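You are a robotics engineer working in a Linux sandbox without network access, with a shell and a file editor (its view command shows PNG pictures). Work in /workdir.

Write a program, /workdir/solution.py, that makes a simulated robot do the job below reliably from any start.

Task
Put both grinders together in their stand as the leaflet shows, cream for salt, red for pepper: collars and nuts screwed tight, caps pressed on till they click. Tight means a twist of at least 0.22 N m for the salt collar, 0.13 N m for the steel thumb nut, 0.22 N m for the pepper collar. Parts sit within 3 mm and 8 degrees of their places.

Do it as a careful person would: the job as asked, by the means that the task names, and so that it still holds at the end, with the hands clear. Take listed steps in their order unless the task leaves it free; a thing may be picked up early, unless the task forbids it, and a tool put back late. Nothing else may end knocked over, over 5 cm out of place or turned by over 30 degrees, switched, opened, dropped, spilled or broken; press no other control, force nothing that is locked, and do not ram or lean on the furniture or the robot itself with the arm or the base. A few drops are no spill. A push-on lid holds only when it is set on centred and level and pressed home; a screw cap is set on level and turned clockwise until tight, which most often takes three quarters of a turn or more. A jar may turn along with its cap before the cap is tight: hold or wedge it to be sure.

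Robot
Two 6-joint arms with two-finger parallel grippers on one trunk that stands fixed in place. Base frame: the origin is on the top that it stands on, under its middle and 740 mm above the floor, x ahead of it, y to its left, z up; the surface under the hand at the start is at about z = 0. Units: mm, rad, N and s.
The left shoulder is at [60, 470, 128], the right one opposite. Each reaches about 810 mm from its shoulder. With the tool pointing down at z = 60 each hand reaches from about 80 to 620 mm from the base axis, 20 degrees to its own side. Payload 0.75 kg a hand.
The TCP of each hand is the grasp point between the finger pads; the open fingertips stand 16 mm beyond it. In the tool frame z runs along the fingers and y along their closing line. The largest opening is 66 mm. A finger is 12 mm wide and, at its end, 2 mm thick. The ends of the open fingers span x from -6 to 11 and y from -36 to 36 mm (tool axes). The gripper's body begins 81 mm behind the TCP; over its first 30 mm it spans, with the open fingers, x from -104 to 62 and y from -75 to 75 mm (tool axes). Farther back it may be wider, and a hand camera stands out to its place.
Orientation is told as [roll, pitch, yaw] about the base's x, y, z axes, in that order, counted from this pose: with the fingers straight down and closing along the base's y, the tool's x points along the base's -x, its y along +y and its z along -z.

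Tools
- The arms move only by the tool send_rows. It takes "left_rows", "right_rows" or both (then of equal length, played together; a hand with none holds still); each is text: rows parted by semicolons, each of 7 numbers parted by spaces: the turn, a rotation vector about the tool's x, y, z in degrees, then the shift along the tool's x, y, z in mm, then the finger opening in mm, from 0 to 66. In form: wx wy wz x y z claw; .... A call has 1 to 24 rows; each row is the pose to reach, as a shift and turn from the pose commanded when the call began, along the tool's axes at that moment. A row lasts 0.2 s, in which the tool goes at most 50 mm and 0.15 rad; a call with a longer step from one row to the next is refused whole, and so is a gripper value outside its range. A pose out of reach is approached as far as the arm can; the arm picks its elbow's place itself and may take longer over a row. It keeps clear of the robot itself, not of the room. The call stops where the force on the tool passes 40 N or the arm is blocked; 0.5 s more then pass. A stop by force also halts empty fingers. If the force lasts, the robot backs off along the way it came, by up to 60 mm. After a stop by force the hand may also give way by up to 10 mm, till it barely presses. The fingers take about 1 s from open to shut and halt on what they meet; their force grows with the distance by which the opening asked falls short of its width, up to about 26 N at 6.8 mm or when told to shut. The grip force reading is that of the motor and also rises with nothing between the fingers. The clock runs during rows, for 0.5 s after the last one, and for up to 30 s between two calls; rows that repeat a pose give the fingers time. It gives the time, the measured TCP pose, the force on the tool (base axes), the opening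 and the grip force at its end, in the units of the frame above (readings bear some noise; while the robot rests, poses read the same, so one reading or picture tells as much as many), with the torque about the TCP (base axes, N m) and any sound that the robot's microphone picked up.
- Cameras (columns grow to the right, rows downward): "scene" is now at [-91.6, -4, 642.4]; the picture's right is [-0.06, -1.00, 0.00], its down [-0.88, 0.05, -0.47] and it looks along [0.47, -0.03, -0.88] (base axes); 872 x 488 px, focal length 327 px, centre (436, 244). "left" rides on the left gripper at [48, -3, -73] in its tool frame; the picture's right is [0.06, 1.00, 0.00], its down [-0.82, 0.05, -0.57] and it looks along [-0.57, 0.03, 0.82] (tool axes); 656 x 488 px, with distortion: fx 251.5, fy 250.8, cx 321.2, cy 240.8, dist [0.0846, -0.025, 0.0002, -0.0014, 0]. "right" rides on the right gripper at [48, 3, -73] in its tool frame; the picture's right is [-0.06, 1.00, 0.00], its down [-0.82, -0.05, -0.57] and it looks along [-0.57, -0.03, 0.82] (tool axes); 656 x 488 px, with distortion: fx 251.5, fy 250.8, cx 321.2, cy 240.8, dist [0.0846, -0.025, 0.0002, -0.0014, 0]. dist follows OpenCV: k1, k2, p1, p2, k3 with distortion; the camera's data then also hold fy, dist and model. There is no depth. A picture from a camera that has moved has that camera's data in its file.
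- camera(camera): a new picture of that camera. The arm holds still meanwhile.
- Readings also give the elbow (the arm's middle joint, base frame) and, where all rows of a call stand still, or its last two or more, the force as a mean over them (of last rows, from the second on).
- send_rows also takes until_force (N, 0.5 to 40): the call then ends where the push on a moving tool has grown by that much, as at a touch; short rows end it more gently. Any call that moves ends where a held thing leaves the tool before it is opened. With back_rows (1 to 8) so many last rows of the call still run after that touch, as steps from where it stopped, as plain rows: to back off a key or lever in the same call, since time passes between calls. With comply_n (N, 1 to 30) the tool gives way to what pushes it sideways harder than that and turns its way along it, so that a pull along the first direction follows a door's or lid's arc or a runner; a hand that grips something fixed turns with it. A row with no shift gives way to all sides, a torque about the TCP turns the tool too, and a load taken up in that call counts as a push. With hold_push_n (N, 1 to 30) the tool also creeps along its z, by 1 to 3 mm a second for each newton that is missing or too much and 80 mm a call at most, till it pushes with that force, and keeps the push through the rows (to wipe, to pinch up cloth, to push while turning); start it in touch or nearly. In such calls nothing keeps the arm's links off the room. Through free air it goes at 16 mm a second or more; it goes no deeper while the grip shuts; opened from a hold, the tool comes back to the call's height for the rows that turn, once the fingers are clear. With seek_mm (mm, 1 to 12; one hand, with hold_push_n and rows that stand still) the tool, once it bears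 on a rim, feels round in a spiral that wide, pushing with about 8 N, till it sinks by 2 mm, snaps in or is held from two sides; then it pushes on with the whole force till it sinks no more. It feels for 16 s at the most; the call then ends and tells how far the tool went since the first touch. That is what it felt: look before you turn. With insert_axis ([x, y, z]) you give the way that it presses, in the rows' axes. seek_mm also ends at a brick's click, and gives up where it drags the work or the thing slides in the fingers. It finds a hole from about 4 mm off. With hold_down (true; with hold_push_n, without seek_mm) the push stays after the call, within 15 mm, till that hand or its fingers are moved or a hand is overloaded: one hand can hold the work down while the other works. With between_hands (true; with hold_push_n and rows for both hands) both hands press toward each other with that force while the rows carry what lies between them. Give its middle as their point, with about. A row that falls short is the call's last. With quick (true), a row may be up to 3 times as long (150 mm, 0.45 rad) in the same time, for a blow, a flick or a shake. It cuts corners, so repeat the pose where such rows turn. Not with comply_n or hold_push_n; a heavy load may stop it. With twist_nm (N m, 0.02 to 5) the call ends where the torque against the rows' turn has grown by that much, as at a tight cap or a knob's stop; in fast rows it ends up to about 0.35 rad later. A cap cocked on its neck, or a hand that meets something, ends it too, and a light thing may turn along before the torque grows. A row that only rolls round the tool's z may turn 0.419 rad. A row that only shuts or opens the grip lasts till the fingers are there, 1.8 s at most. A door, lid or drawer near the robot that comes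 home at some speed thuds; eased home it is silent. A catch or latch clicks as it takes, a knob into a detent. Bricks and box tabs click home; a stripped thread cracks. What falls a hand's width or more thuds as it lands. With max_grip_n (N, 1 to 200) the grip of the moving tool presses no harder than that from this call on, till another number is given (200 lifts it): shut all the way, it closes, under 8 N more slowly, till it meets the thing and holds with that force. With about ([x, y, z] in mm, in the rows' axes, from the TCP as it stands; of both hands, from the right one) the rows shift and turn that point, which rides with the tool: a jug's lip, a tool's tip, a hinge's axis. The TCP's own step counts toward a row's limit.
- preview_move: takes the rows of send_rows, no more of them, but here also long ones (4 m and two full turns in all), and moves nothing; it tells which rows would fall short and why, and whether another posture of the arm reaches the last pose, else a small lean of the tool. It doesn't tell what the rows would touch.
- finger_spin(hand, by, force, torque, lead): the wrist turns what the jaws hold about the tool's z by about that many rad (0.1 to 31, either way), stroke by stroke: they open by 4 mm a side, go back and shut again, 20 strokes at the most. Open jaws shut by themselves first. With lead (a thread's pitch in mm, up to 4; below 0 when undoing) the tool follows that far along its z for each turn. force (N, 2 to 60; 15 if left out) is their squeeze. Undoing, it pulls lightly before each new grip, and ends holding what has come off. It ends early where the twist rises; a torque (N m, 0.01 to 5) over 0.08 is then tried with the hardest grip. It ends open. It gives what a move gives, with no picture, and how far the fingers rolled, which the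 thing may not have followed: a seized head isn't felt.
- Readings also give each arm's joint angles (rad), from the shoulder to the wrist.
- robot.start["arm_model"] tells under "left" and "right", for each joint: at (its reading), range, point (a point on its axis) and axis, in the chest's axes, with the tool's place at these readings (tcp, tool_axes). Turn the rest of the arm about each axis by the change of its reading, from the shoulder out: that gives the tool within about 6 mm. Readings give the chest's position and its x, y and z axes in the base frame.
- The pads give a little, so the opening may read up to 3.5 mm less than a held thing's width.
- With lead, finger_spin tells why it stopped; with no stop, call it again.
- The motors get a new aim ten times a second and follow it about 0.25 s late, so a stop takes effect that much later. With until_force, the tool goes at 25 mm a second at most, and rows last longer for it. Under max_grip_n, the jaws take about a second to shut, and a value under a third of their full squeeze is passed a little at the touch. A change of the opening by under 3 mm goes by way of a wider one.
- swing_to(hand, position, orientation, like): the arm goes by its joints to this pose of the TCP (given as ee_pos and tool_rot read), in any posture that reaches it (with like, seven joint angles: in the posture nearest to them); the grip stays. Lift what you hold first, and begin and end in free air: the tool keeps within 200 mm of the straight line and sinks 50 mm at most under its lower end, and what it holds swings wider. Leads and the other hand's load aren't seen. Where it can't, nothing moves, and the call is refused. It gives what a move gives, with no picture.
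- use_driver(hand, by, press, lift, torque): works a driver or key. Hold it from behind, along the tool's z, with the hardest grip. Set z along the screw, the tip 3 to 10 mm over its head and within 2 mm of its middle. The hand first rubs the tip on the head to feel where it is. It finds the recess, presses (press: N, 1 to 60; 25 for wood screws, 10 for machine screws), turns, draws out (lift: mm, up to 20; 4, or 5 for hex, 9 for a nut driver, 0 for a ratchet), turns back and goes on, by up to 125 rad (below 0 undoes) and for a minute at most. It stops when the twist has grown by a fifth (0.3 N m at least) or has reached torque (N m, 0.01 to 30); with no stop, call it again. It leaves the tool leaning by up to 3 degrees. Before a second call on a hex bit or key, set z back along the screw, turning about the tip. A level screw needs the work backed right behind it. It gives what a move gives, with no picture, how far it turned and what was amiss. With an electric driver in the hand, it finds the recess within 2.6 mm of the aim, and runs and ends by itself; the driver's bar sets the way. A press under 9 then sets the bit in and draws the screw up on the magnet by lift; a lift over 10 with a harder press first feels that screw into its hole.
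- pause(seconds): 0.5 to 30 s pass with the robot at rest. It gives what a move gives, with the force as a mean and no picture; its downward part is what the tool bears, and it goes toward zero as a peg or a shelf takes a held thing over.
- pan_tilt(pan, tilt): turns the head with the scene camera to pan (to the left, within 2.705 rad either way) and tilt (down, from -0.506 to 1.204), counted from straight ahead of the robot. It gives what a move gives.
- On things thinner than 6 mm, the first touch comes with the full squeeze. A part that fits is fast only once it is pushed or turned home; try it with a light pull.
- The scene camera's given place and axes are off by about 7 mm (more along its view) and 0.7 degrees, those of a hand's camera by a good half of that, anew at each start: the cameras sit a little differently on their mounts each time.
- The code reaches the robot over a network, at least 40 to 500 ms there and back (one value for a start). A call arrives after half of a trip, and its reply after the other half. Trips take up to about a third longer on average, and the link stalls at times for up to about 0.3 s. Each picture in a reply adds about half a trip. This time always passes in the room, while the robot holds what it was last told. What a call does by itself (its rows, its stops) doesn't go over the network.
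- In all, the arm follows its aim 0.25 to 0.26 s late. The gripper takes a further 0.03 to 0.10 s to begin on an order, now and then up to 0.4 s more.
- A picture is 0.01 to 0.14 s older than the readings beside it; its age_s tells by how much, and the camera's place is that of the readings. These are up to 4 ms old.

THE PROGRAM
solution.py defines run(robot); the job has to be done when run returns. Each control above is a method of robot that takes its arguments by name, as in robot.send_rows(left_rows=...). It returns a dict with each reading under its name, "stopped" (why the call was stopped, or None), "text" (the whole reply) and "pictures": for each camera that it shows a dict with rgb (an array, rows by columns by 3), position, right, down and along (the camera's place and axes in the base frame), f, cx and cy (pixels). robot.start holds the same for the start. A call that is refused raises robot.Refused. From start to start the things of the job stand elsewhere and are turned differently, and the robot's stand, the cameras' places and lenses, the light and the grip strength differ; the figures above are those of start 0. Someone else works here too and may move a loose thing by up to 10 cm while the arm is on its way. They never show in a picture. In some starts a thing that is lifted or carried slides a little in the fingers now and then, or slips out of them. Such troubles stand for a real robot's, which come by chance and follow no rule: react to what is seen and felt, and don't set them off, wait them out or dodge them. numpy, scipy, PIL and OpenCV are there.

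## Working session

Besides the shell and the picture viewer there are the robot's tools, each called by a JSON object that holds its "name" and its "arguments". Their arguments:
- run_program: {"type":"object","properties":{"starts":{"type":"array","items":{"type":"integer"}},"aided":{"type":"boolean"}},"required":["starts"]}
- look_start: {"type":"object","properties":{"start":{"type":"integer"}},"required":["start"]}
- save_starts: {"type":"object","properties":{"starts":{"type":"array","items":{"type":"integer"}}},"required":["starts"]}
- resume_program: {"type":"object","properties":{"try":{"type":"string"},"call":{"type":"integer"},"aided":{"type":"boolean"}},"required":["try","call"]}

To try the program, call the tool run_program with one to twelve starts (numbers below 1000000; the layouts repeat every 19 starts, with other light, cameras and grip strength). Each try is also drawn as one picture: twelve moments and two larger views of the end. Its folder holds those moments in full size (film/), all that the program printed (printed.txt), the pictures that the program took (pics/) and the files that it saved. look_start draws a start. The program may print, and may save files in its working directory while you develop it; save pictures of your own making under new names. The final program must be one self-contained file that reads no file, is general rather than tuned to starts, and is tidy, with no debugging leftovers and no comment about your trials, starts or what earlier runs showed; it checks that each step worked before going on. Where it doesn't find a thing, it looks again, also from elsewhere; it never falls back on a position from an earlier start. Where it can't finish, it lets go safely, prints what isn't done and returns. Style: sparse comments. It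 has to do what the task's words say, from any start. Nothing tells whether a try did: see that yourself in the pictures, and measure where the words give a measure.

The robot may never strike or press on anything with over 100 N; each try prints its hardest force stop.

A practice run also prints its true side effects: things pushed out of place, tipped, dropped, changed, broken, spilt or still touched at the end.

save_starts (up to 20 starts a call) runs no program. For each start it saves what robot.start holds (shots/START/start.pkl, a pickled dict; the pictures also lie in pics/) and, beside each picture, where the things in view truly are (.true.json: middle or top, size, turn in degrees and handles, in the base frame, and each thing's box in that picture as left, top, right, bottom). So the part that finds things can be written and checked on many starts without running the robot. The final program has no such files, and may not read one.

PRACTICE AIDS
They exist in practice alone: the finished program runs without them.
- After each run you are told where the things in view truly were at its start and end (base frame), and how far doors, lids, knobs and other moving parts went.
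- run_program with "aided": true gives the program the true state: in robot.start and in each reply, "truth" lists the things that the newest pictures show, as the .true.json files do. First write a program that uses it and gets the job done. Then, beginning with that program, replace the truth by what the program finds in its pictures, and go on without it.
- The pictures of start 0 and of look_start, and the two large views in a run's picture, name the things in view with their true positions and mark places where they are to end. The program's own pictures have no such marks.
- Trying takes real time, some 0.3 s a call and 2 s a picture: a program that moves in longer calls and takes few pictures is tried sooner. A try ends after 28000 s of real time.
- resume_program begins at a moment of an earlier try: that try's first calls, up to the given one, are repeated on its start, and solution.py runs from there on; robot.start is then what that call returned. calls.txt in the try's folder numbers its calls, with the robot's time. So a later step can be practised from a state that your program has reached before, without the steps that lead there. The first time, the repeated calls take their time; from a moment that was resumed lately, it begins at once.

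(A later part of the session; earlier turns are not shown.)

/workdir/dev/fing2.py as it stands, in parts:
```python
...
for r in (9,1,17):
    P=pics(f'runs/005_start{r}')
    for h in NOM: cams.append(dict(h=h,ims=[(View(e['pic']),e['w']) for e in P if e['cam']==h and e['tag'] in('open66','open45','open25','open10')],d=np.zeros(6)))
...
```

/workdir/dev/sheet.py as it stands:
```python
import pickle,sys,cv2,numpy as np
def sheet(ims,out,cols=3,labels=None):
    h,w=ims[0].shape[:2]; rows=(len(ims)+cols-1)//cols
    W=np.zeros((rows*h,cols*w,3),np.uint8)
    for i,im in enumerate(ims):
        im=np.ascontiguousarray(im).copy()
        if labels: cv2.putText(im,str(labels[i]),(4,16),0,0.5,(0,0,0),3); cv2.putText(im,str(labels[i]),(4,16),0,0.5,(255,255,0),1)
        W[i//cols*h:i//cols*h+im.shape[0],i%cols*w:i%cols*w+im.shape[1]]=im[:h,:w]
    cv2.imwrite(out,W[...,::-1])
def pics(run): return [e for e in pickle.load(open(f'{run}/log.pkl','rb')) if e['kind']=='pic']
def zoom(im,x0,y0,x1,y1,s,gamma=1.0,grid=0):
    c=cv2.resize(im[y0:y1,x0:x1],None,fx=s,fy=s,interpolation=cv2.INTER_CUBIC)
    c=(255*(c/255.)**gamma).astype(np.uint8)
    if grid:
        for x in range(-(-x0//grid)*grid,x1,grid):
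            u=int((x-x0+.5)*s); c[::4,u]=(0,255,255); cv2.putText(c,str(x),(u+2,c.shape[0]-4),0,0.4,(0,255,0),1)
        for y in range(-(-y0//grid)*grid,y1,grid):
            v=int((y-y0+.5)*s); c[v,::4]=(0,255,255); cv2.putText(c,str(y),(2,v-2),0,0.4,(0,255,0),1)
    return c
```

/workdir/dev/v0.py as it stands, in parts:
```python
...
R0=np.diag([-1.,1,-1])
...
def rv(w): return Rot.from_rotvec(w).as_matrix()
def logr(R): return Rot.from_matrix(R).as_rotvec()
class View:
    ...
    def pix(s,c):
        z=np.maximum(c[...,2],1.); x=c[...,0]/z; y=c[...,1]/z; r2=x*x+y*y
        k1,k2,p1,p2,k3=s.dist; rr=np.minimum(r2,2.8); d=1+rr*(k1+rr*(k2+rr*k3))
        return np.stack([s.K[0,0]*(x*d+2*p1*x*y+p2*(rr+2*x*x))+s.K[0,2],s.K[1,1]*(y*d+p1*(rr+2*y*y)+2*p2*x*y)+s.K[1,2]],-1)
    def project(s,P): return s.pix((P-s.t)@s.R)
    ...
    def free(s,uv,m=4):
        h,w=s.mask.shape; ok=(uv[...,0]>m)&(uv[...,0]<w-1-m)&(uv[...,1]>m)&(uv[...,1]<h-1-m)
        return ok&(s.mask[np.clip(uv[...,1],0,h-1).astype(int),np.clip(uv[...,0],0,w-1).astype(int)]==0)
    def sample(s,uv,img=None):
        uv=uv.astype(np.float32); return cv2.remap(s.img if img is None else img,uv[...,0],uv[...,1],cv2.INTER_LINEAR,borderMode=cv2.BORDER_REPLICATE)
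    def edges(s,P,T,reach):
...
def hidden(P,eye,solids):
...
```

View /workdir/pics/a.png

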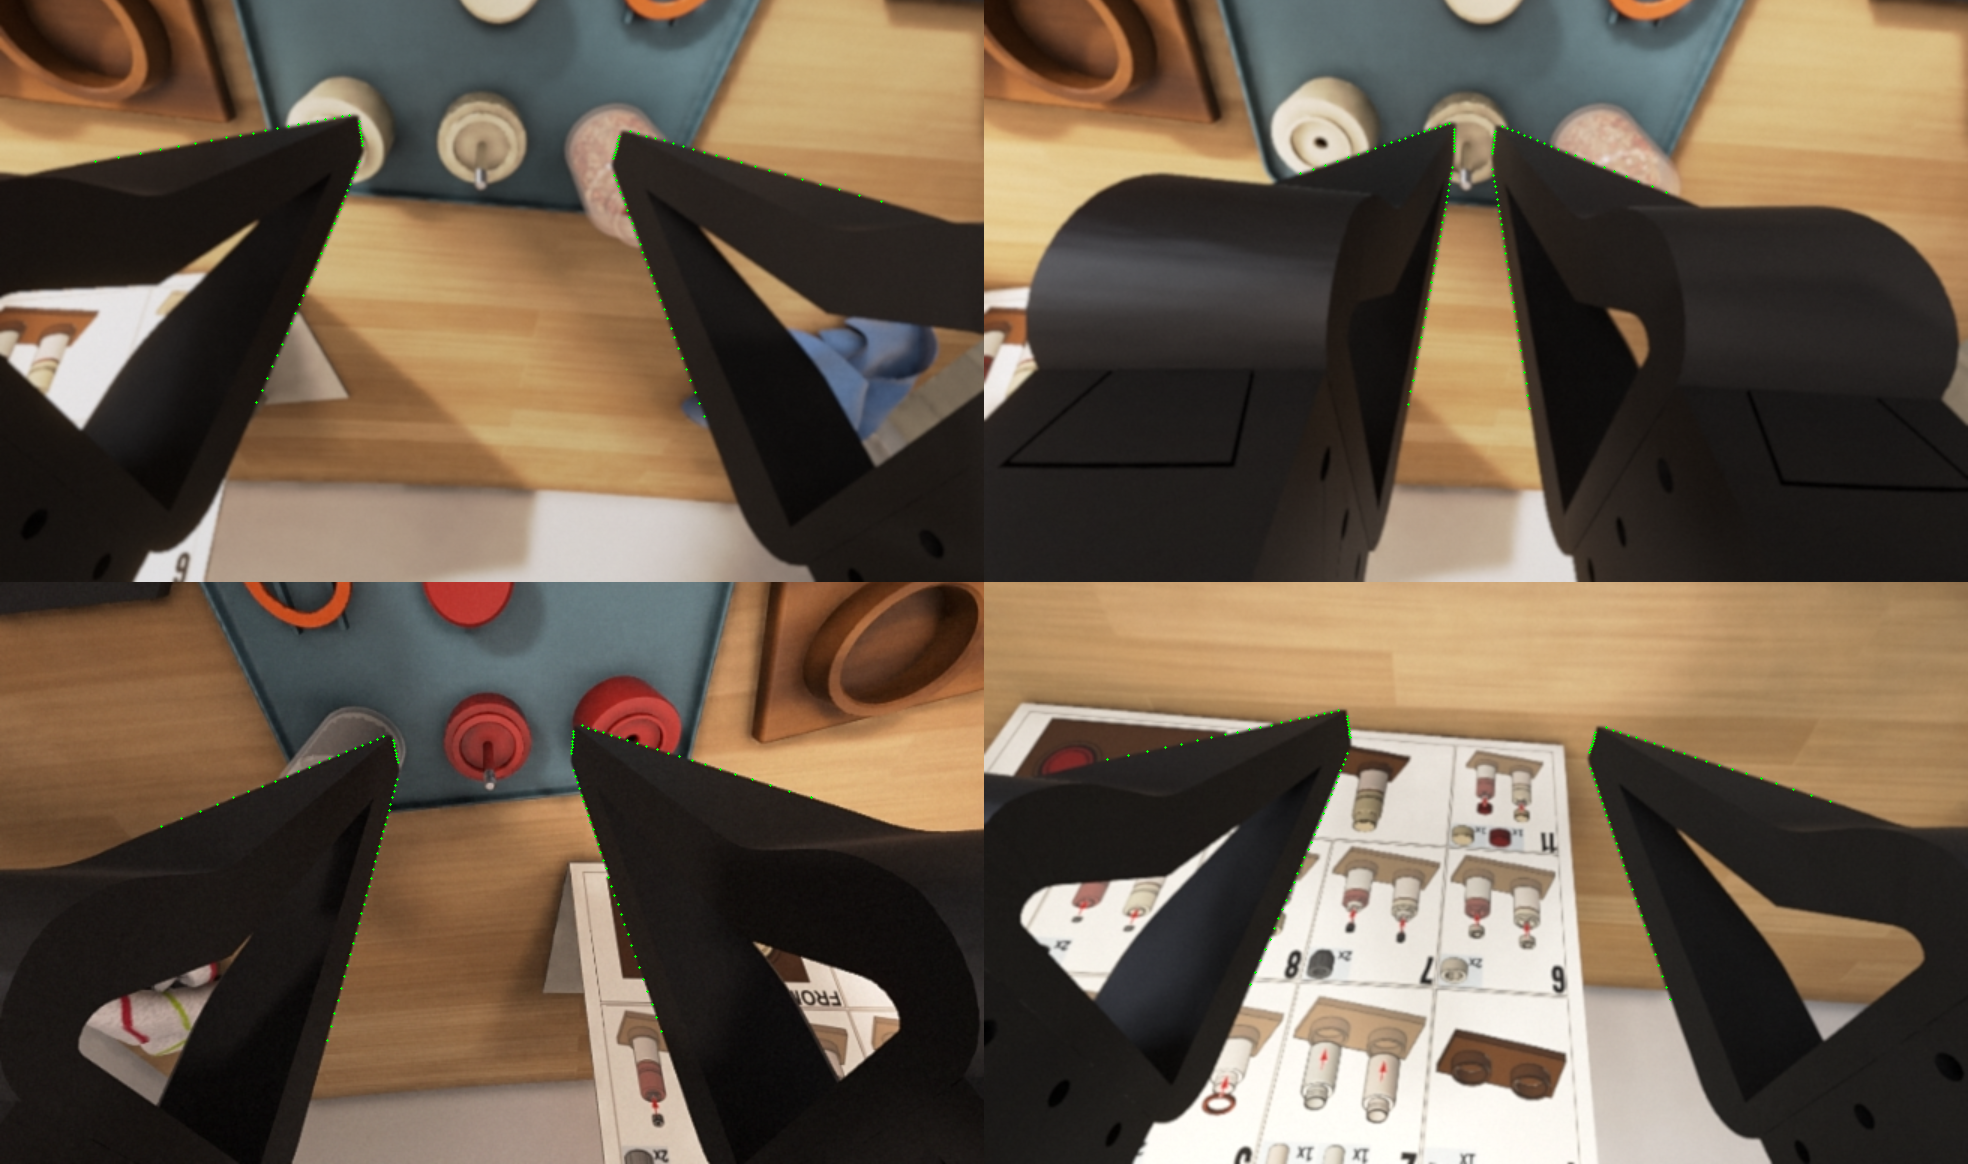

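```bash
cd /workdir; cat > dev/geo.py <<'EOF'
from v0 import *
from sheet import *
NOM={'left':(np.array([48,-3,-73.]),Rot.from_matrix([[0.058,-0.8167,-0.5742],[0.9983,0.0475,0.0334],[-0.0001,-0.5751,0.8181]]).as_matrix()),
'right':(np.array([48,3,-72.3]),Rot.from_matrix([[-0.0608,-0.8166,-0.574],[0.9981,-0.0498,-0.0349],[0,-0.575,0.8181]]).as_matrix())}
MOUNT={(9,'left'):[-3.53,-1.54,-1.16,-0.02,0.06,-0.09],(9,'right'):[-1.52,3.52,3.13,-0.05,-0.15,0.23],(1,'left'):[0.23,-1.7,5.42,-0.09,-0.16,-0.14],(1,'right'):[1.1,-0.36,3.67,0.14,-0.19,-0.12],(17,'left'):[-3.8,0.35,1.08,-0.1,0.15,0.07],(17,'right'):[-2.66,-1.23,6.29,-0.11,-0.38,-0.24]}
F=np.array([[8.16,0.23,17.52],[-1.79,-0.14,16.47],[-24.4,6.24,-44.53],[17.95,24.97,-34.6]])
Z=np.array([0,0,1.])
def fmask(v,mt,mR,w):
    for s in (-1,1):
        G=np.array([F[0],F[1],F[2],[-26,8,-56],[0,60,-70],[28,60,-42],[28,22,-42],F[3]])*[1,s,1]+[0,s*w/2,0]
        P=np.concatenate([np.linspace(a,b,8) for a,b in zip(G,np.roll(G,-1,0))])
        uv=v.pix((P-mt)@mR); m=np.zeros_like(v.mask); cv2.fillPoly(m,[uv.round().astype(np.int32)],1); v.mask|=cv2.dilate(m,np.ones((9,9),np.uint8))
    v.mask[380:]=1
# circles (r,z), silhouettes (r,z0,z1), solids
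SH=dict(
jar=dict(c=[[26,0],[26,61],[16.5,78],[14,78]],s=[[26,2,59],[16.5,63,77]],o=[[0,26,0,61],[0,16.5,61,78]]),
collar=dict(c=[[25.3,0],[25.3,16],[20,20],[15.3,20],[2.75,61]],s=[[25.3,1,15],[2.75,25,60]],o=[[0,25.3,0,16],[15.3,20,16,20],[0,2.75,16,61]]),
head=dict(c=[[25.2,0],[25.2,30.5],[16.5,34.5],[14.5,34.5],[3.4,30.5]],s=[[25.2,2,29]],o=[[3.4,25.2,0,30.5],[14.5,16.5,30.5,34.5]]),
seal=dict(c=[[23.5,0],[23.5,4],[17.5,4],[17.5,0]],s=[],o=[[17.5,23.5,0,4]]),
cap=dict(c=[[20,0],[20,20],[18.5,22]],s=[[20,2,19]],o=[[0,20,0,20],[0,18.5,20,22]]),
ring=dict(c=[[14.5,0],[14.5,13],[9,13]],s=[[14.5,2,12]],o=[[9,14.5,0,13]]),
cone=dict(c=[[8,14],[3.4,14]],s=[[8,7,13]],o=[[3.4,8,0,14]]),
nut=dict(c=[[10.3,0],[10.3,11],[3.4,11]],s=[[10.3,2,10]],o=[[3.4,10.3,0,11]]),
washer=dict(c=[[8.5,0],[8.5,4],[3.4,4]],s=[],o=[[3.4,8.5,0,4]]),
spring=dict(c=[[5.5,0],[5.5,10],[4,10]],s=[[5.5,2,9]],o=[[4,5.5,0,10]]),
well=dict(c=[[34,12],[34,30],[27.5,30],[27.5,12]],s=[[34,14,29]],o=[[27.5,34,12,30]]))
LAY=dict(jar=(250,318,4),collar=(250,240,4),head=(250,162,4),seal=(155,318,11),cap=(165,240,4),ring=(140,160,4),cone=(102,200,4),nut=(65,318,4),washer=(65,240,11),spring=(65,160,4))
STAND={9:(200,-4,-1),1:(204,-29,11),17:(233,-36,1)}
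def scene(r):
    B=[]
    for k,(x,y,z) in LAY.items(): B+=[(k,np.array([x,y,z],float)),(k,np.array([x,-40-y,z],float))]
    x,y,a=STAND[r]
    for s in (1,-1): B.append(('well',np.array([x,y,0])+rv([0,0,np.radians(a)])@[12,s*50,0]))
    return B
def contour(v,B):
    out=[]
    for bi,(k,pos) in enumerate(B):
        dist=np.linalg.norm(pos-v.t)
        if dist>420 or (pos-v.t)@v.R[:,2]<30: continue
        for ci,(r,z) in enumerate(SH[k]['c']):
            n=int(np.clip(2*np.pi*r*251/dist/4,8,60)); a=np.arange(n)*2*np.pi/n; U=np.c_[np.cos(a),np.sin(a),0*a]
            out.append((pos+r*U+z*Z,np.cross(Z,U),U,np.tile([bi,ci],(n,1))))
        for si,(r,z0,z1) in enumerate(SH[k]['s']):
            e=(v.t-pos)[:2]; d=np.linalg.norm(e)
            if d<r*1.3: continue
            n=int(np.clip((z1-z0)*251/dist*d/dist/4,2,20))
            for sg in (-1,1):
                a=np.arctan2(e[1],e[0])+sg*np.arccos(r/d); U=np.tile([np.cos(a),np.sin(a),0],(n,1))
                out.append((pos+r*U+np.linspace(z0,z1,n)[:,None]*Z,np.tile(Z,(n,1)),U,np.tile([bi,10+si],(n,1))))
    P,T,U,I=[np.concatenate(x) for x in zip(*out)]
    ok=v.free(v.project(P))&(((P-v.t)@v.R[:,2])>20); P,T,U,I=P[ok],T[ok],U[ok],I[ok]
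    ok=~hidden(P,v.t,[(pos,Z,*o) for k,pos in B for o in SH[k]['o']])
    return P[ok],T[ok],U[ok],I[ok]
def load(r,tags=('tray','stand','side','shaft','open66')):
    V=[]
    for e in pics(f'runs/005_start{r}'):
        if e['tag'] not in tags: continue
        v=View(e['pic']); v.e=e; v.h=h=e['cam']; v.run=r; d=np.array(MOUNT[r,h]); v.mt=NOM[h][0]+d[:3]; v.mR=NOM[h][1]
        fmask(v,v.mt,rv(np.radians(d[3:]))@v.mR,e['w']); v.t0=v.t.copy(); v.R0=v.R.copy(); v.t=v.t+e['R']@d[:3]; V.append(v)
    return V
def coarse(v,B):
    P,T,U,I=contour(v,B); k=np.linspace(0,len(P)-1,min(len(P),250)).astype(int); P,T=P[k],T[k]
    im=cv2.GaussianBlur(v.img,(0,0),1.5); R,t=v.R,v.t; best=(-1,)
    uv=v.project(P); tt=v.project(P+.05*T)-uv; tt/=np.linalg.norm(tt,axis=1)[:,None]; n=np.c_[tt[:,1],-tt[:,0]]
    D=np.stack(np.meshgrid(np.arange(-24,25,2.),np.arange(-24,25,2.),[-14,-7,0,7]),-1).reshape(-1,3)
    for yaw in (-.06,-.03,0,.03,.06):
        Q=(P-t)@rv([0,0,yaw])+t; uv=v.project(Q[None]-D[:,None])
        sc=np.minimum(np.linalg.norm(v.sample(uv+2*n,im)-v.sample(uv-2*n,im),axis=2),40).mean(1)
        if sc.max()>best[0]: best=(sc.max(),yaw,D[sc.argmax()])
    v.R=rv([0,0,best[1]])@R; v.t=t+v.R@R.T@best[2]
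def refine(v,B,reaches=(7,6,5,4,3,3,2,2,1.5)):
    for reach in reaches:
        P,T,U,I=contour(v,B); off,g,J,uv,n=v.edges(P,T,reach); A=np.c_[-J,-np.cross(P-v.t,J)]; x=np.zeros(6)
        for i in range(3):
            wt=np.minimum(g/8,1)/(1+((off-A@x)/(reach/3))**2); H=A.T@(A*wt[:,None])+np.diag([.01]*3+[400]*3); x=np.linalg.solve(H,A.T@(wt*off))
        v.t=v.t+x[:3]; v.R=rv(x[3:])@v.R
    v.q=np.mean((abs(off)<.7)&(g>3)); v.C=np.linalg.inv(H)*.25
def draw(v,B,s=2):
    im=cv2.resize(v.rgb,None,fx=s,fy=s,interpolation=cv2.INTER_CUBIC)
    for u in v.project(contour(v,B)[0]): cv2.circle(im,tuple(((u+.5)*s).astype(int)),1,(0,255,0),-1)
    return im
if __name__=='__main__':
    V=[]
    for r in (9,1,17):
        B=scene(r)
        for v in load(r):
            coarse(v,B); refine(v,B); V.append(v)
            if r==9: print(v.h,v.e['tag'],round(v.q,2),v.t-v.t0-v.e['R']@(v.mt-NOM[v.h][0]),np.degrees(logr(v.R@v.R0.T)),np.sqrt(np.diag(v.C))*[1,1,1,57,57,57])
    pickle.dump([(v.t,v.R,v.q) for v in V],open('dev/poses0.pkl','wb'))
    sheet([draw(V[i],scene(9),1.5)[:480] for i in (0,3,26,31,40,62)],'pics/a.png',2)
EOF
time python3 dev/geo.py
```

```text
left open66 0.34 [ -0.67 -10.88  -3.62] [ 1.09 -0.8   1.65] [0.45 0.23 0.14 0.06 0.13 0.02]
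left tray 0.51 [-2.94 -3.26  2.04] [-1.62 -0.74  1.12] [0.23 0.19 0.11 0.05 0.05 0.03]
left tray 0.48 [-1.42 -2.65  0.01] [-1.26 -0.85  1.39] [0.5  0.24 0.11 0.06 0.13 0.02]
left tray 0.47 [-5.82 -3.46 -1.82] [-1.24 -1.52  1.45] [0.41 0.16 0.2  0.04 0.11 0.03]
left tray 0.54 [ 0.22 -1.87  0.43] [-0.93 -0.37  1.69] [0.49 0.47 0.17 0.1  0.11 0.03]
left tray 0.48 [-1.41 -1.8   0.98] [-1.37 -0.39  1.55] [0.28 0.18 0.1  0.04 0.07 0.02]
left tray 0.49 [ 0.55 -0.29  0.09] [-1.67  0.12  1.62] [0.28 0.19 0.11 0.04 0.07 0.02]
left tray 0.43 [2.01 0.1  3.39] [-1.97  0.54  1.56] [0.34 0.19 0.2  0.04 0.09 0.02]
left tray 0.51 [ 0.68 -1.09  1.55] [-1.54  0.11  1.49] [0.43 0.45 0.16 0.1  0.1  0.03]
left tray 0.47 [-2.09 -5.03  0.29] [-1.03 -0.64  1.52] [0.3  0.22 0.16 0.05 0.07 0.02]
left tray 0.51 [1.71 0.49 1.33] [-2.26  0.75  1.2 ] [0.4  0.25 0.17 0.05 0.09 0.03]
left tray 0.41 [-0.17 -6.13  0.74] [-0.71 -0.42  1.62] [0.36 0.28 0.15 0.06 0.09 0.02]
left tray 0.45 [0.   1.82 0.23] [-1.97  0.12  1.41] [0.53 0.22 0.22 0.05 0.12 0.03]
left tray 0.49 [-2.63 -1.21 -0.96] [-1.29 -1.09  1.47] [0.25 0.3  0.08 0.07 0.06 0.02]
left tray 0.39 [-4.3  -3.25 -0.6 ] [-1.15 -1.32  1.43] [0.26 0.16 0.09 0.03 0.07 0.02]
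left tray 0.55 [-0.56 -0.77 -0.98] [-1.45 -0.31  1.71] [0.37 0.41 0.16 0.09 0.09 0.03]
left tray 0.48 [-0.51  1.02  1.44] [-2.27 -0.32  1.  ] [0.4  0.18 0.13 0.04 0.11 0.02]
left tray 0.47 [-2.31 -3.72  0.57] [-1.35 -0.65  1.44] [0.26 0.18 0.15 0.04 0.07 0.02]
left tray 0.42 [-2.04 -3.05 -0.04] [-1.11 -0.66  1.55] [0.33 0.18 0.11 0.04 0.08 0.02]
left tray 0.53 [-0.94  1.19 -1.32] [-1.44 -0.55  1.57] [0.2  0.29 0.12 0.08 0.05 0.02]
left tray 0.47 [ 0.72 -3.83  1.2 ] [-0.92  0.07  1.75] [0.29 0.22 0.11 0.05 0.08 0.02]
left tray 0.49 [-2.5 -3.2  0.1] [-1.35 -0.71  1.69] [0.32 0.19 0.13 0.04 0.08 0.02]
left tray 0.51 [0.33 0.39 1.13] [-2.15  0.24  1.46] [0.33 0.34 0.18 0.08 0.09 0.03]
left stand 0.47 [  3.   -12.77  10.56] [1.21 0.01 0.85] [1.31 0.32 0.3  0.08 0.32 0.04]
left stand 0.48 [ 7.57 -1.59  7.04] [-2.15  1.73  2.81] [0.7  0.29 0.23 0.07 0.19 0.03]
left stand 0.32 [-4.19 -6.45  0.44] [-0.74 -0.13  1.09] [0.35 0.23 0.15 0.04 0.1  0.02]
left stand 0.45 [ 5.45 -7.79  7.43] [0.19 1.12 1.06] [0.42 0.13 0.21 0.03 0.13 0.03]
left stand 0.46 [-0.72 -6.62  1.92] [-0.77  0.2   1.83] [0.51 0.29 0.11 0.06 0.12 0.02]
left stand 0.37 [-2.3  -8.44  0.67] [-0.68 -0.66  3.58] [0.42 0.18 0.25 0.04 0.16 0.03]
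left stand 0.47 [-0.64 -9.72  7.07] [0.33 0.06 1.46] [0.3  0.14 0.19 0.03 0.09 0.02]
left stand 0.43 [-1.57 -8.57  0.47] [-0.59 -0.55  3.69] [0.68 0.22 0.3  0.04 0.19 0.03]
left side 0.42 [-3.45 -5.41 -0.3 ] [-1.88  0.29  0.67] [0.05 0.11 0.07 0.04 0.03 0.03]
left side 0.44 [-4.22 -3.83  1.7 ] [-2.66  0.48  0.69] [0.07 0.09 0.09 0.03 0.04 0.03]
left shaft 0.58 [-1.16 -4.45 -1.65] [-0.7  -0.59  1.68] [0.16 0.13 0.09 0.06 0.08 0.03]
right open66 0.52 [-3.1  -0.89  0.64] [ 2.04  0.3  -0.73] [0.35 0.17 0.11 0.04 0.1  0.02]
right tray 0.56 [-2.13 -3.29  0.31] [ 2.11  1.11 -0.77] [0.25 0.2  0.08 0.05 0.06 0.02]
right tray 0.53 [-2.56  0.76  0.94] [ 1.6   0.62 -0.89] [0.29 0.15 0.11 0.03 0.08 0.02]
right tray 0.6 [-1.83  2.24  1.89] [ 0.9   1.21 -0.77] [0.34 0.22 0.2  0.04 0.08 0.02]
right tray 0.43 [-5.56  3.19 -1.49] [ 0.43 -0.28 -1.05] [0.24 0.15 0.2  0.03 0.08 0.02]
right tray 0.45 [-1.79  3.03  1.44] [ 0.95  0.81 -0.82] [0.28 0.14 0.09 0.03 0.07 0.02]
right tray 0.58 [-3.   -1.05  1.36] [ 1.74  1.21 -0.88] [0.29 0.2  0.19 0.04 0.08 0.02]
right tray 0.54 [-3.45 -0.13  0.83] [ 1.83  0.04 -0.96] [0.45 0.17 0.12 0.04 0.11 0.02]
right tray 0.51 [-3.94  0.74 -0.09] [ 1.6   0.26 -0.72] [0.42 0.18 0.14 0.04 0.1  0.02]
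right tray 0.51 [-3.06  0.29  0.76] [ 1.6   0.59 -0.89] [0.25 0.13 0.1  0.02 0.06 0.02]
right tray 0.46 [-4.11 -1.5  -0.22] [ 1.56  0.81 -0.57] [0.24 0.12 0.1  0.03 0.07 0.02]
right tray 0.57 [-1.05 -0.25  2.46] [ 1.34  1.16 -0.89] [0.24 0.18 0.14 0.04 0.06 0.03]
right tray 0.47 [-2.   -1.42 -0.48] [ 1.58  1.37 -0.92] [0.32 0.14 0.16 0.03 0.08 0.02]
right tray 0.7 [-1.89  0.03  2.66] [ 1.57  0.61 -0.58] [0.33 0.27 0.23 0.07 0.07 0.03]
right tray 0.6 [-0.72 -1.47  4.07] [ 1.95  1.66 -0.93] [0.22 0.19 0.15 0.05 0.06 0.02]
right tray 0.66 [-1.69  0.05  2.59] [ 1.63  0.61 -0.71] [0.25 0.28 0.18 0.07 0.06 0.03]
right tray 0.55 [-1.24 -0.02  2.49] [ 1.49  1.31 -0.99] [0.17 0.16 0.13 0.04 0.05 0.02]
right tray 0.58 [-0.13 -0.88  3.89] [ 1.74  1.13 -1.06] [0.25 0.21 0.14 0.05 0.06 0.02]
right tray 0.53 [-7.09  0.96 -1.3 ] [ 1.01 -0.05 -0.63] [0.38 0.17 0.19 0.03 0.09 0.02]
right tray 0.57 [-3.77 -1.04  2.1 ] [ 1.38  0.69 -0.5 ] [0.3  0.23 0.13 0.05 0.07 0.03]
right tray 0.61 [-1.33  1.31  2.71] [ 1.27  1.36 -0.84] [0.25 0.17 0.14 0.04 0.06 0.02]
right tray 0.48 [0.24 4.79 1.97] [ 0.1   2.02 -0.91] [0.39 0.2  0.25 0.04 0.1  0.02]
right tray 0.51 [-2.08 -2.24 -0.16] [ 1.9   1.3  -1.02] [0.26 0.24 0.09 0.06 0.07 0.02]
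right stand 0.5 [ 4.7  -0.64  9.64] [ 2.68  2.58 -2.07] [0.19 0.18 0.12 0.05 0.06 0.03]
right stand 0.42 [-5.46  2.28  6.89] [ 0.51  0.89 -1.23] [0.24 0.22 0.18 0.04 0.06 0.03]
right stand 0.39 [-5.94  3.14  6.42] [ 0.59  0.79 -1.09] [0.33 0.25 0.14 0.04 0.07 0.02]
right stand 0.42 [-3.61  1.62  6.27] [ 0.49  0.9  -1.06] [0.17 0.19 0.17 0.06 0.04 0.02]
right stand 0.47 [-4.35 -0.72  4.65] [ 0.86  1.07 -1.15] [0.23 0.13 0.23 0.04 0.07 0.02]
right stand 0.29 [-3.01  3.67 -2.5 ] [ 0.47 -1.46 -0.37] [0.41 0.16 0.24 0.04 0.16 0.03]
right stand 0.43 [3.13 1.71 9.85] [ 0.52  2.09 -0.12] [0.36 0.2  0.13 0.03 0.08 0.02]
right stand 0.39 [3.11 1.63 2.82] [1.11 1.6  0.1 ] [0.35 0.16 0.13 0.03 0.09 0.02]
right side 0.51 [-3.58 -1.55  0.65] [ 0.81  1.64 -0.58] [0.04 0.09 0.07 0.04 0.03 0.02]
right side 0.52 [-3.77 -2.78 -0.29] [ 1.46  1.06 -0.59] [0.05 0.08 0.07 0.03 0.03 0.02]
right shaft 0.59 [-1.61  0.16 -0.04] [ 1.65  0.31 -1.56] [0.18 0.13 0.1  0.06 0.1  0.03]
real	1m20.148s
user	1m21.578s
sys	0m5.787s
```

View /workdir/pics/a.png

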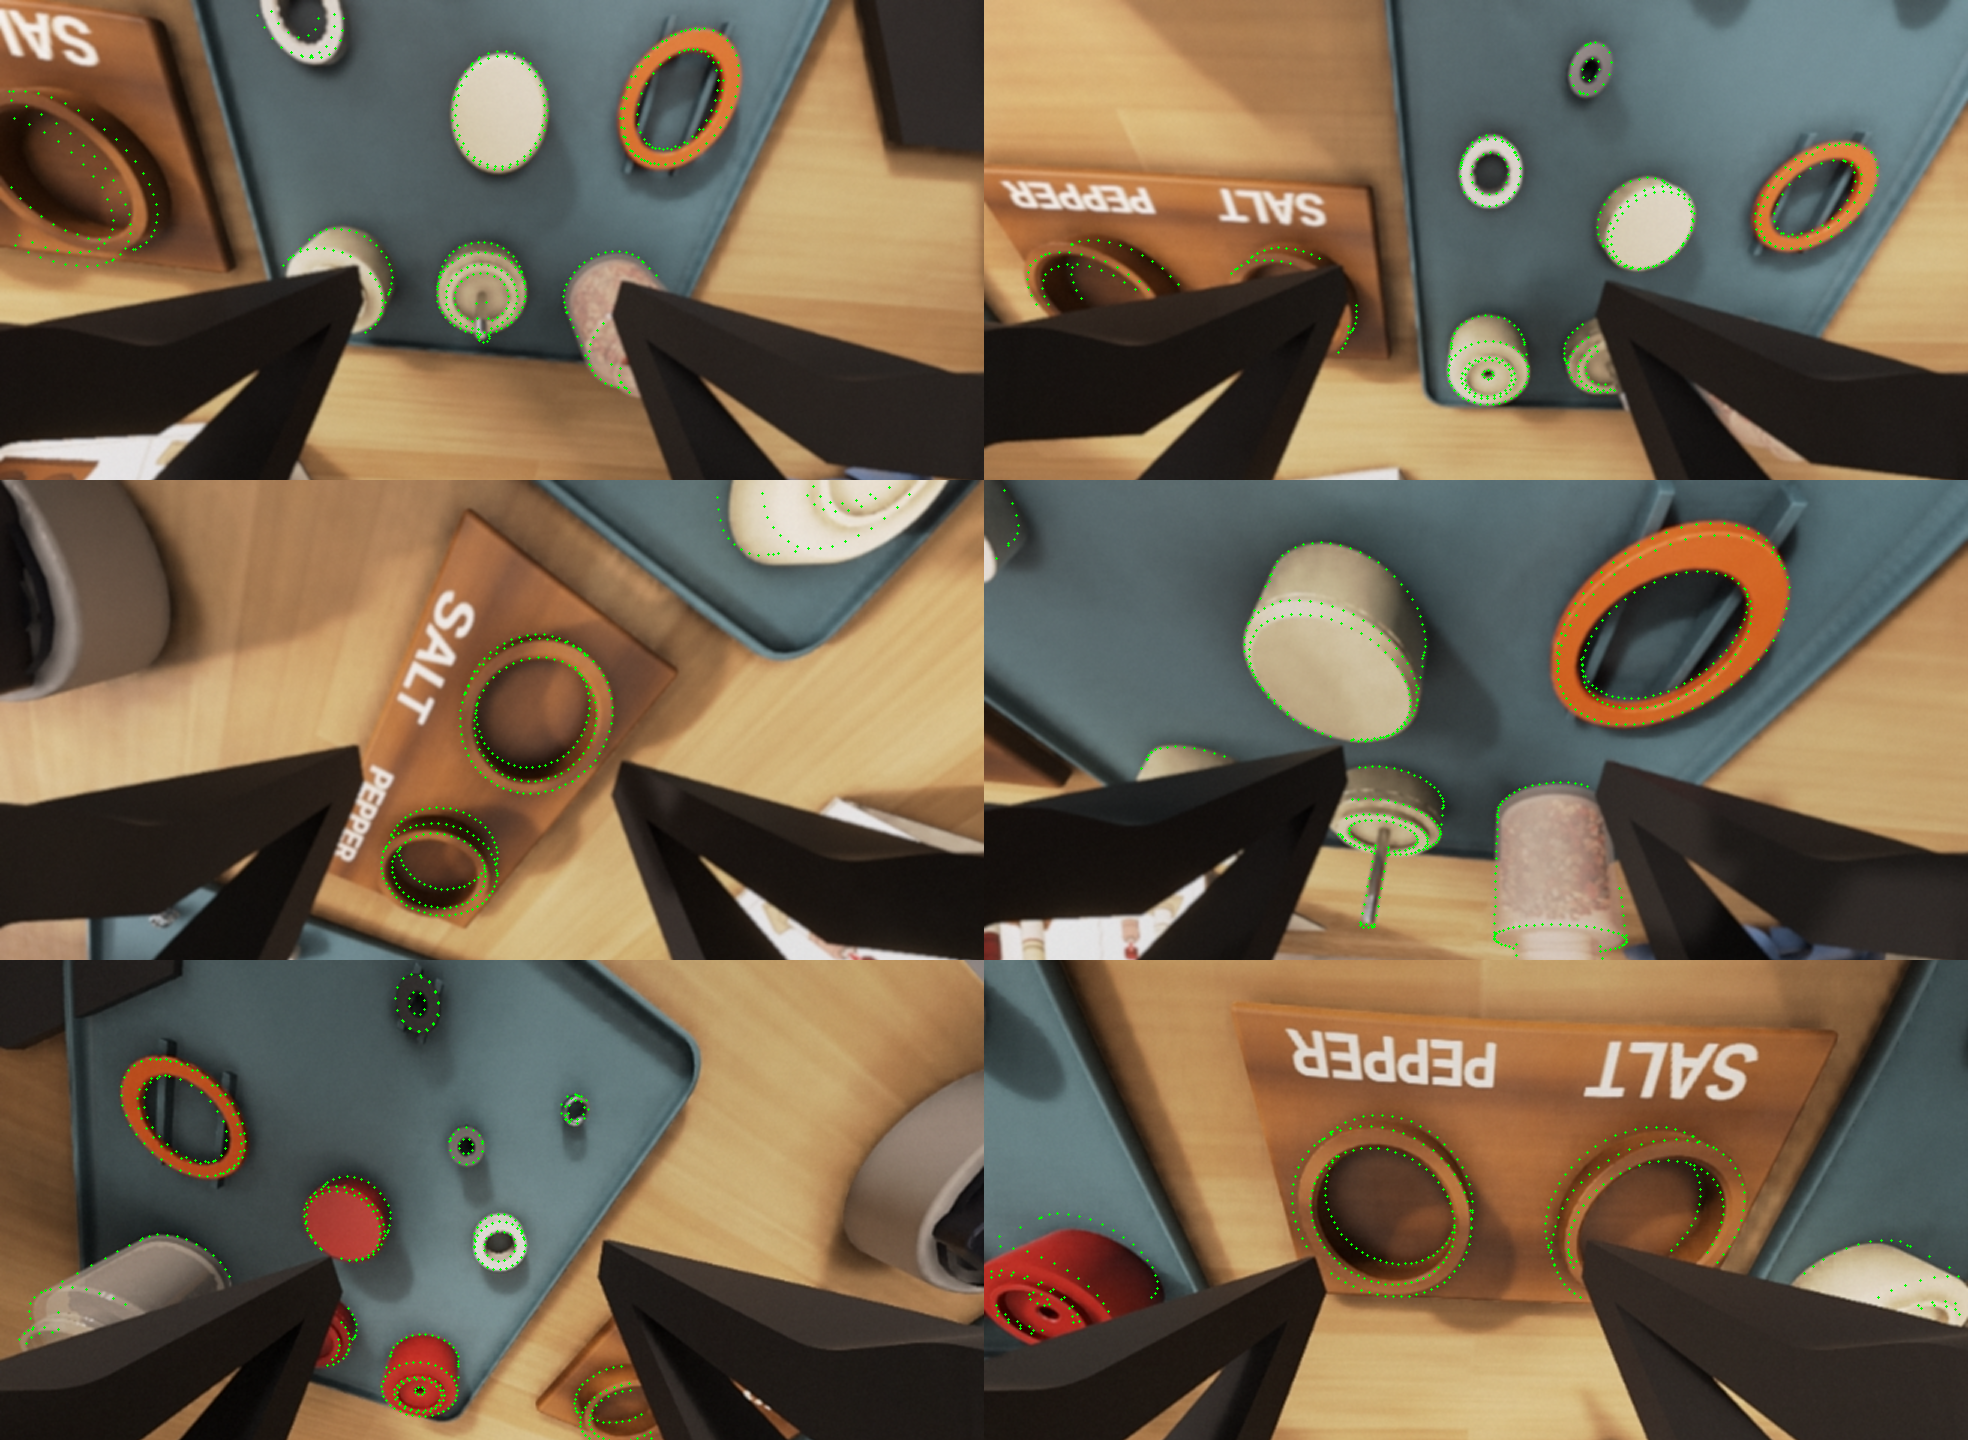

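```bash
cd /workdir; cat > dev/ba.py <<'EOF'
from geo import *
import geo, os
V=[v for r in (9,1,17) for v in load(r)]
for v,(t,R,q) in zip(V,pickle.load(open('dev/poses0.pkl','rb'))): v.t,v.R=t,R
SH['well']=dict(c=[[33.5,12],[33.5,30],[27,30],[27,12]],s=[[33.5,14,29]],o=[[27,33.5,12,30]])
for r in (9,1,17):
  for h in ('left','right'):
    W=[v for v in V if v.run==r and v.h==h]; T=[v for v in W if v.e['tag']=='tray']
    dt=np.median([v.t-v.t0 for v in T],0); dr=np.median([logr(v.R@v.R0.T) for v in T],0)
    for v in W:
        v.pt=v.t0+dt; v.pR=rv(dr)@v.R0
        if v.e['tag'] in('stand','open66'): v.t=v.pt.copy(); v.R=v.pR.copy()
B={r:scene(r) for r in STAND}
for r in B:
    x,y,a=STAND[r]
    for i,s in enumerate((1,-1)): B[r][20+i]=('well',np.array([x,y,0])+rv([0,0,np.radians(a)])@[10,s*48,0])
idx={}
def ix(k): return idx.setdefault(k,len(idx))
for k in SH:
    for ci in range(len(SH[k]['c'])): ix((k,ci,'r')); ix((k,ci,'z'))
    for si in range(len(SH[k]['s'])): ix((k,10+si,'r'))
for r in B:
    for bi in range(22): ix((r,bi,0)); ix((r,bi,1))
NS=len(idx); N=NS+6*len(V); tot=np.zeros(N)
for it,reach in enumerate((7,6,5,4,4,3,3,2.5,2,2,2,1.5,1.5,1.5)):
    H=np.zeros((N,N)); b=np.zeros(N); allr=[]
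    for i,v in enumerate(V):
        Bs=B[v.run]; P,T,U,I=contour(v,Bs); off,g,J,uv,n=v.edges(P,T,reach)
        A=np.zeros((len(P),NS+6)); A[:,NS:]=np.c_[-J,-np.cross(P-v.t,J)]; m=np.arange(len(P))
        for (bi,ci) in set(map(tuple,I)):
            s=(I[:,0]==bi)&(I[:,1]==ci); k=Bs[bi][0]
            if it>3:
                A[s,idx[k,ci,'r']]=(J[s]*U[s]).sum(1)
                if ci<10: A[s,idx[k,ci,'z']]=J[s,2]
            A[s,idx[v.run,bi,0]]=J[s,0]; A[s,idx[v.run,bi,1]]=J[s,1]
        wt=np.minimum(g/8,1)/(1+(off/(reach/3))**2)/.5**2; k=np.r_[:NS,NS+6*i:NS+6*i+6]
        H[np.ix_(k,k)]+=A.T@(A*wt[:,None]); b[k]+=A.T@(wt*off); v.q=np.mean(abs(off)<.7); allr+=list(off)
        pr=np.r_[[1/3**2]*3,[1/.01**2]*3]; k=k[-6:]; H[k,k]+=pr; b[k]+=pr*np.r_[v.pt-v.t,logr(v.pR@v.R.T)]
    for k,j in idx.items():
        pr=(1/.1**2 if k[1]<20 else 1/5**2) if isinstance(k[0],int) else 1/.3**2
        H[j,j]+=pr; b[j]-=pr*tot[j]
    x=np.linalg.solve(H,b); tot+=x
    for i,v in enumerate(V): d=x[NS+6*i:][:6]; v.t=v.t+d[:3]; v.R=rv(d[3:])@v.R
    for k,j in idx.items():
        if isinstance(k[0],int): B[k[0]][k[1]][1][k[2]]+=x[j]
        elif k[1]<10: SH[k[0]]['c'][k[1]][k[2]=='z']+=x[j]
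        else: SH[k[0]]['s'][k[1]-10][0]+=x[j]
    print(it,np.median(np.abs(allr)),flush=True)
for k in SH: print(k,np.round(SH[k]['c'],2).tolist(),np.round(SH[k]['s'],2).tolist())
for r in B:
    x,y,a=STAND[r]; print([rv([0,0,-np.radians(a)])@(B[r][20+i][1]-[x,y,0]) for i in (0,1)],np.linalg.norm(B[r][20][1]-B[r][21][1]))
    print([(k,np.round(p[:2],1).tolist()) for k,p in B[r][:20]])
pickle.dump(([(v.t,v.R,v.q) for v in V],SH,B),open('dev/poses1.pkl','wb'))
print(np.round([v.q for v in V],2))
sheet([draw(V[i],B[9],1.5)[:480] for i in (0,3,26,31,40,62)],'pics/a.png',2)
EOF
time python3 dev/ba.py
```

```text
0 1.1702208146452904
1 0.9846583977341652
2 0.8684691041707993
3 0.7745930626988411
4 0.7433126717805862
5 0.45270964317023754
6 0.4181225523352623
7 0.34489375352859497
8 0.3313350975513458
9 0.32619453221559525
10 0.31219662725925446
11 0.29163382947444916
12 0.2862750366330147
13 0.2635214924812317
jar [[26.14, 0.77], [25.94, 59.41], [16.76, 77.58], [14.74, 77.69]] [[26.04, 2.0, 59.0], [16.78, 63.0, 77.0]]
collar [[25.31, -0.12], [25.53, 16.21], [20.52, 20.56], [16.27, 20.07], [2.15, 60.6]] [[25.35, 1.0, 15.0], [2.83, 25.0, 60.0]]
head [[25.43, -0.05], [24.71, 30.55], [16.37, 34.3], [14.26, 33.99], [3.14, 29.85]] [[25.33, 2.0, 29.0]]
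seal [[24.53, 3.48], [24.53, 3.48], [18.03, 3.17], [18.2, 0.12]] []
cap [[20.48, 0.29], [20.52, 19.86], [18.66, 22.34]] [[20.47, 2.0, 19.0]]
ring [[15.0, 0.57], [15.07, 12.78], [9.11, 12.08]] [[14.97, 2.0, 12.0]]
cone [[8.63, 13.56], [3.69, 13.39]] [[8.58, 7.0, 13.0]]
nut [[10.51, 0.54], [10.46, 10.13], [3.15, 10.32]] [[10.16, 2.0, 10.0]]
washer [[8.98, 3.89], [8.94, 4.02], [3.72, 3.82]] []
spring [[5.39, 1.0], [4.29, 9.69], [4.27, 9.63]] [[5.83, 2.0, 9.0]]
well [[33.08, 12.18], [33.5, 30.0], [27.0, 27.99], [27.02, 12.54]] [[33.02, 14.0, 29.0]]
[array([ 8.03, 52.34,  0.  ]), array([  8.58, -48.92,   0.  ])] 101.2598521335077
[('jar', [250.0, 318.0]), ('jar', [250.2, -358.0]), ('collar', [249.8, 239.9]), ('collar', [250.0, -279.9]), ('head', [249.7, 162.0]), ('head', [250.0, -201.9]), ('seal', [154.9, 317.7]), ('seal', [155.0, -358.0]), ('cap', [165.0, 240.0]), ('cap', [164.9, -279.9]), ('ring', [140.1, 160.2]), ('ring', [139.9, -199.9]), ('cone', [102.2, 200.1]), ('cone', [102.0, -239.9]), ('nut', [65.2, 318.0]), ('nut', [65.0, -357.9]), ('washer', [65.1, 239.9]), ('washer', [64.8, -280.1]), ('spring', [65.1, 160.0]), ('spring', [65.1, -200.0])]
[array([ 9.08, 50.54,  0.  ]), array([  7.28, -51.55,   0.  ])] 102.10877525008648
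[('jar', [250.1, 318.2]), ('jar', [250.2, -358.1]), ('collar', [249.9, 240.0]), ('collar', [250.0, -280.0]), ('head', [250.0, 162.0]), ('head', [250.0, -201.9]), ('seal', [155.0, 318.0]), ('seal', [155.0, -358.1]), ('cap', [165.0, 240.0]), ('cap', [164.9, -280.0]), ('ring', [140.1, 160.0]), ('ring', [139.9, -200.0]), ('cone', [102.1, 200.0]), ('cone', [101.9, -239.9]), ('nut', [65.0, 318.0]), ('nut', [65.0, -358.0]), ('washer', [64.9, 239.9]), ('washer', [64.8, -280.1]), ('spring', [65.1, 159.9]), ('spring', [65.1, -200.0])]
[array([ 7.89, 52.18,  0.  ]), array([  7.81, -51.83,   0.  ])] 104.01145584599304
[('jar', [250.0, 318.1]), ('jar', [250.1, -358.3]), ('collar', [249.8, 240.0]), ('collar', [250.0, -280.0]), ('head', [249.9, 162.1]), ('head', [250.1, -202.0]), ('seal', [155.0, 317.9]), ('seal', [155.0, -358.1]), ('cap', [165.0, 240.1]), ('cap', [164.9, -280.0]), ('ring', [140.0, 160.2]), ('ring', [140.0, -200.0]), ('cone', [102.1, 200.1]), ('cone', [102.0, -240.0]), ('nut', [65.1, 317.9]), ('nut', [65.0, -358.0]), ('washer', [65.0, 240.0]), ('washer', [65.0, -280.0]), ('spring', [65.1, 160.0]), ('spring', [65.1, -200.1])]
[0.75 0.72 0.69 0.74 0.71 0.73 0.74 0.72 0.76 0.68 0.77 0.74 0.7  0.72 0.75 0.71 0.74 0.72 0.7  0.82 0.77 0.72 0.72 0.53 0.61 0.78 0.4  0.41 0.43 0.49 0.43 0.73 0.73
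 0.77 0.77 0.82 0.8  0.78 0.7  0.8  0.81 0.79 0.78 0.81 0.77 0.77 0.74 0.85 0.83 0.85 0.79 0.81 0.82 0.79 0.81 0.77 0.8  0.46 0.65 0.69 0.66 0.62 0.42 0.77 0.75 0.77
 0.71 0.76 0.71 0.83 0.81 0.82 0.79 0.82 0.79 0.81 0.79 0.78 0.81 0.78 0.79 0.8  0.8  0.8  0.77 0.57 0.8  0.86 0.5  0.82 0.77 0.62 0.69 0.41 0.59 0.31 0.38 0.52 0.74
 0.49 0.79 0.8  0.84 0.85 0.84 0.82 0.83 0.83 0.85 0.81 0.81 0.84 0.82 0.85 0.79 0.85 0.85 0.86 0.88 0.83 0.85 0.86 0.84 0.81 0.81 0.7  0.68 0.75 0.64 0.71 0.5  0.79
 0.78 0.77 0.76 0.82 0.8  0.82 0.81 0.85 0.79 0.86 0.79 0.78 0.78 0.81 0.79 0.76 0.82 0.8  0.85 0.77 0.78 0.81 0.8  0.83 0.81 0.83 0.8  0.79 0.84 0.49 0.8  0.35 0.85
 0.8  0.86 0.74 0.75 0.79 0.84 0.82 0.86 0.81 0.9  0.86 0.83 0.83 0.85 0.88 0.86 0.82 0.53 0.83 0.85 0.81 0.8  0.79 0.88 0.84 0.82 0.61 0.83 0.8  0.61 0.58 0.51 0.78
 0.76 0.83 0.81 0.73 0.44 0.45]
real	0m34.216s
user	1m5.233s
sys	0m1.077s
```

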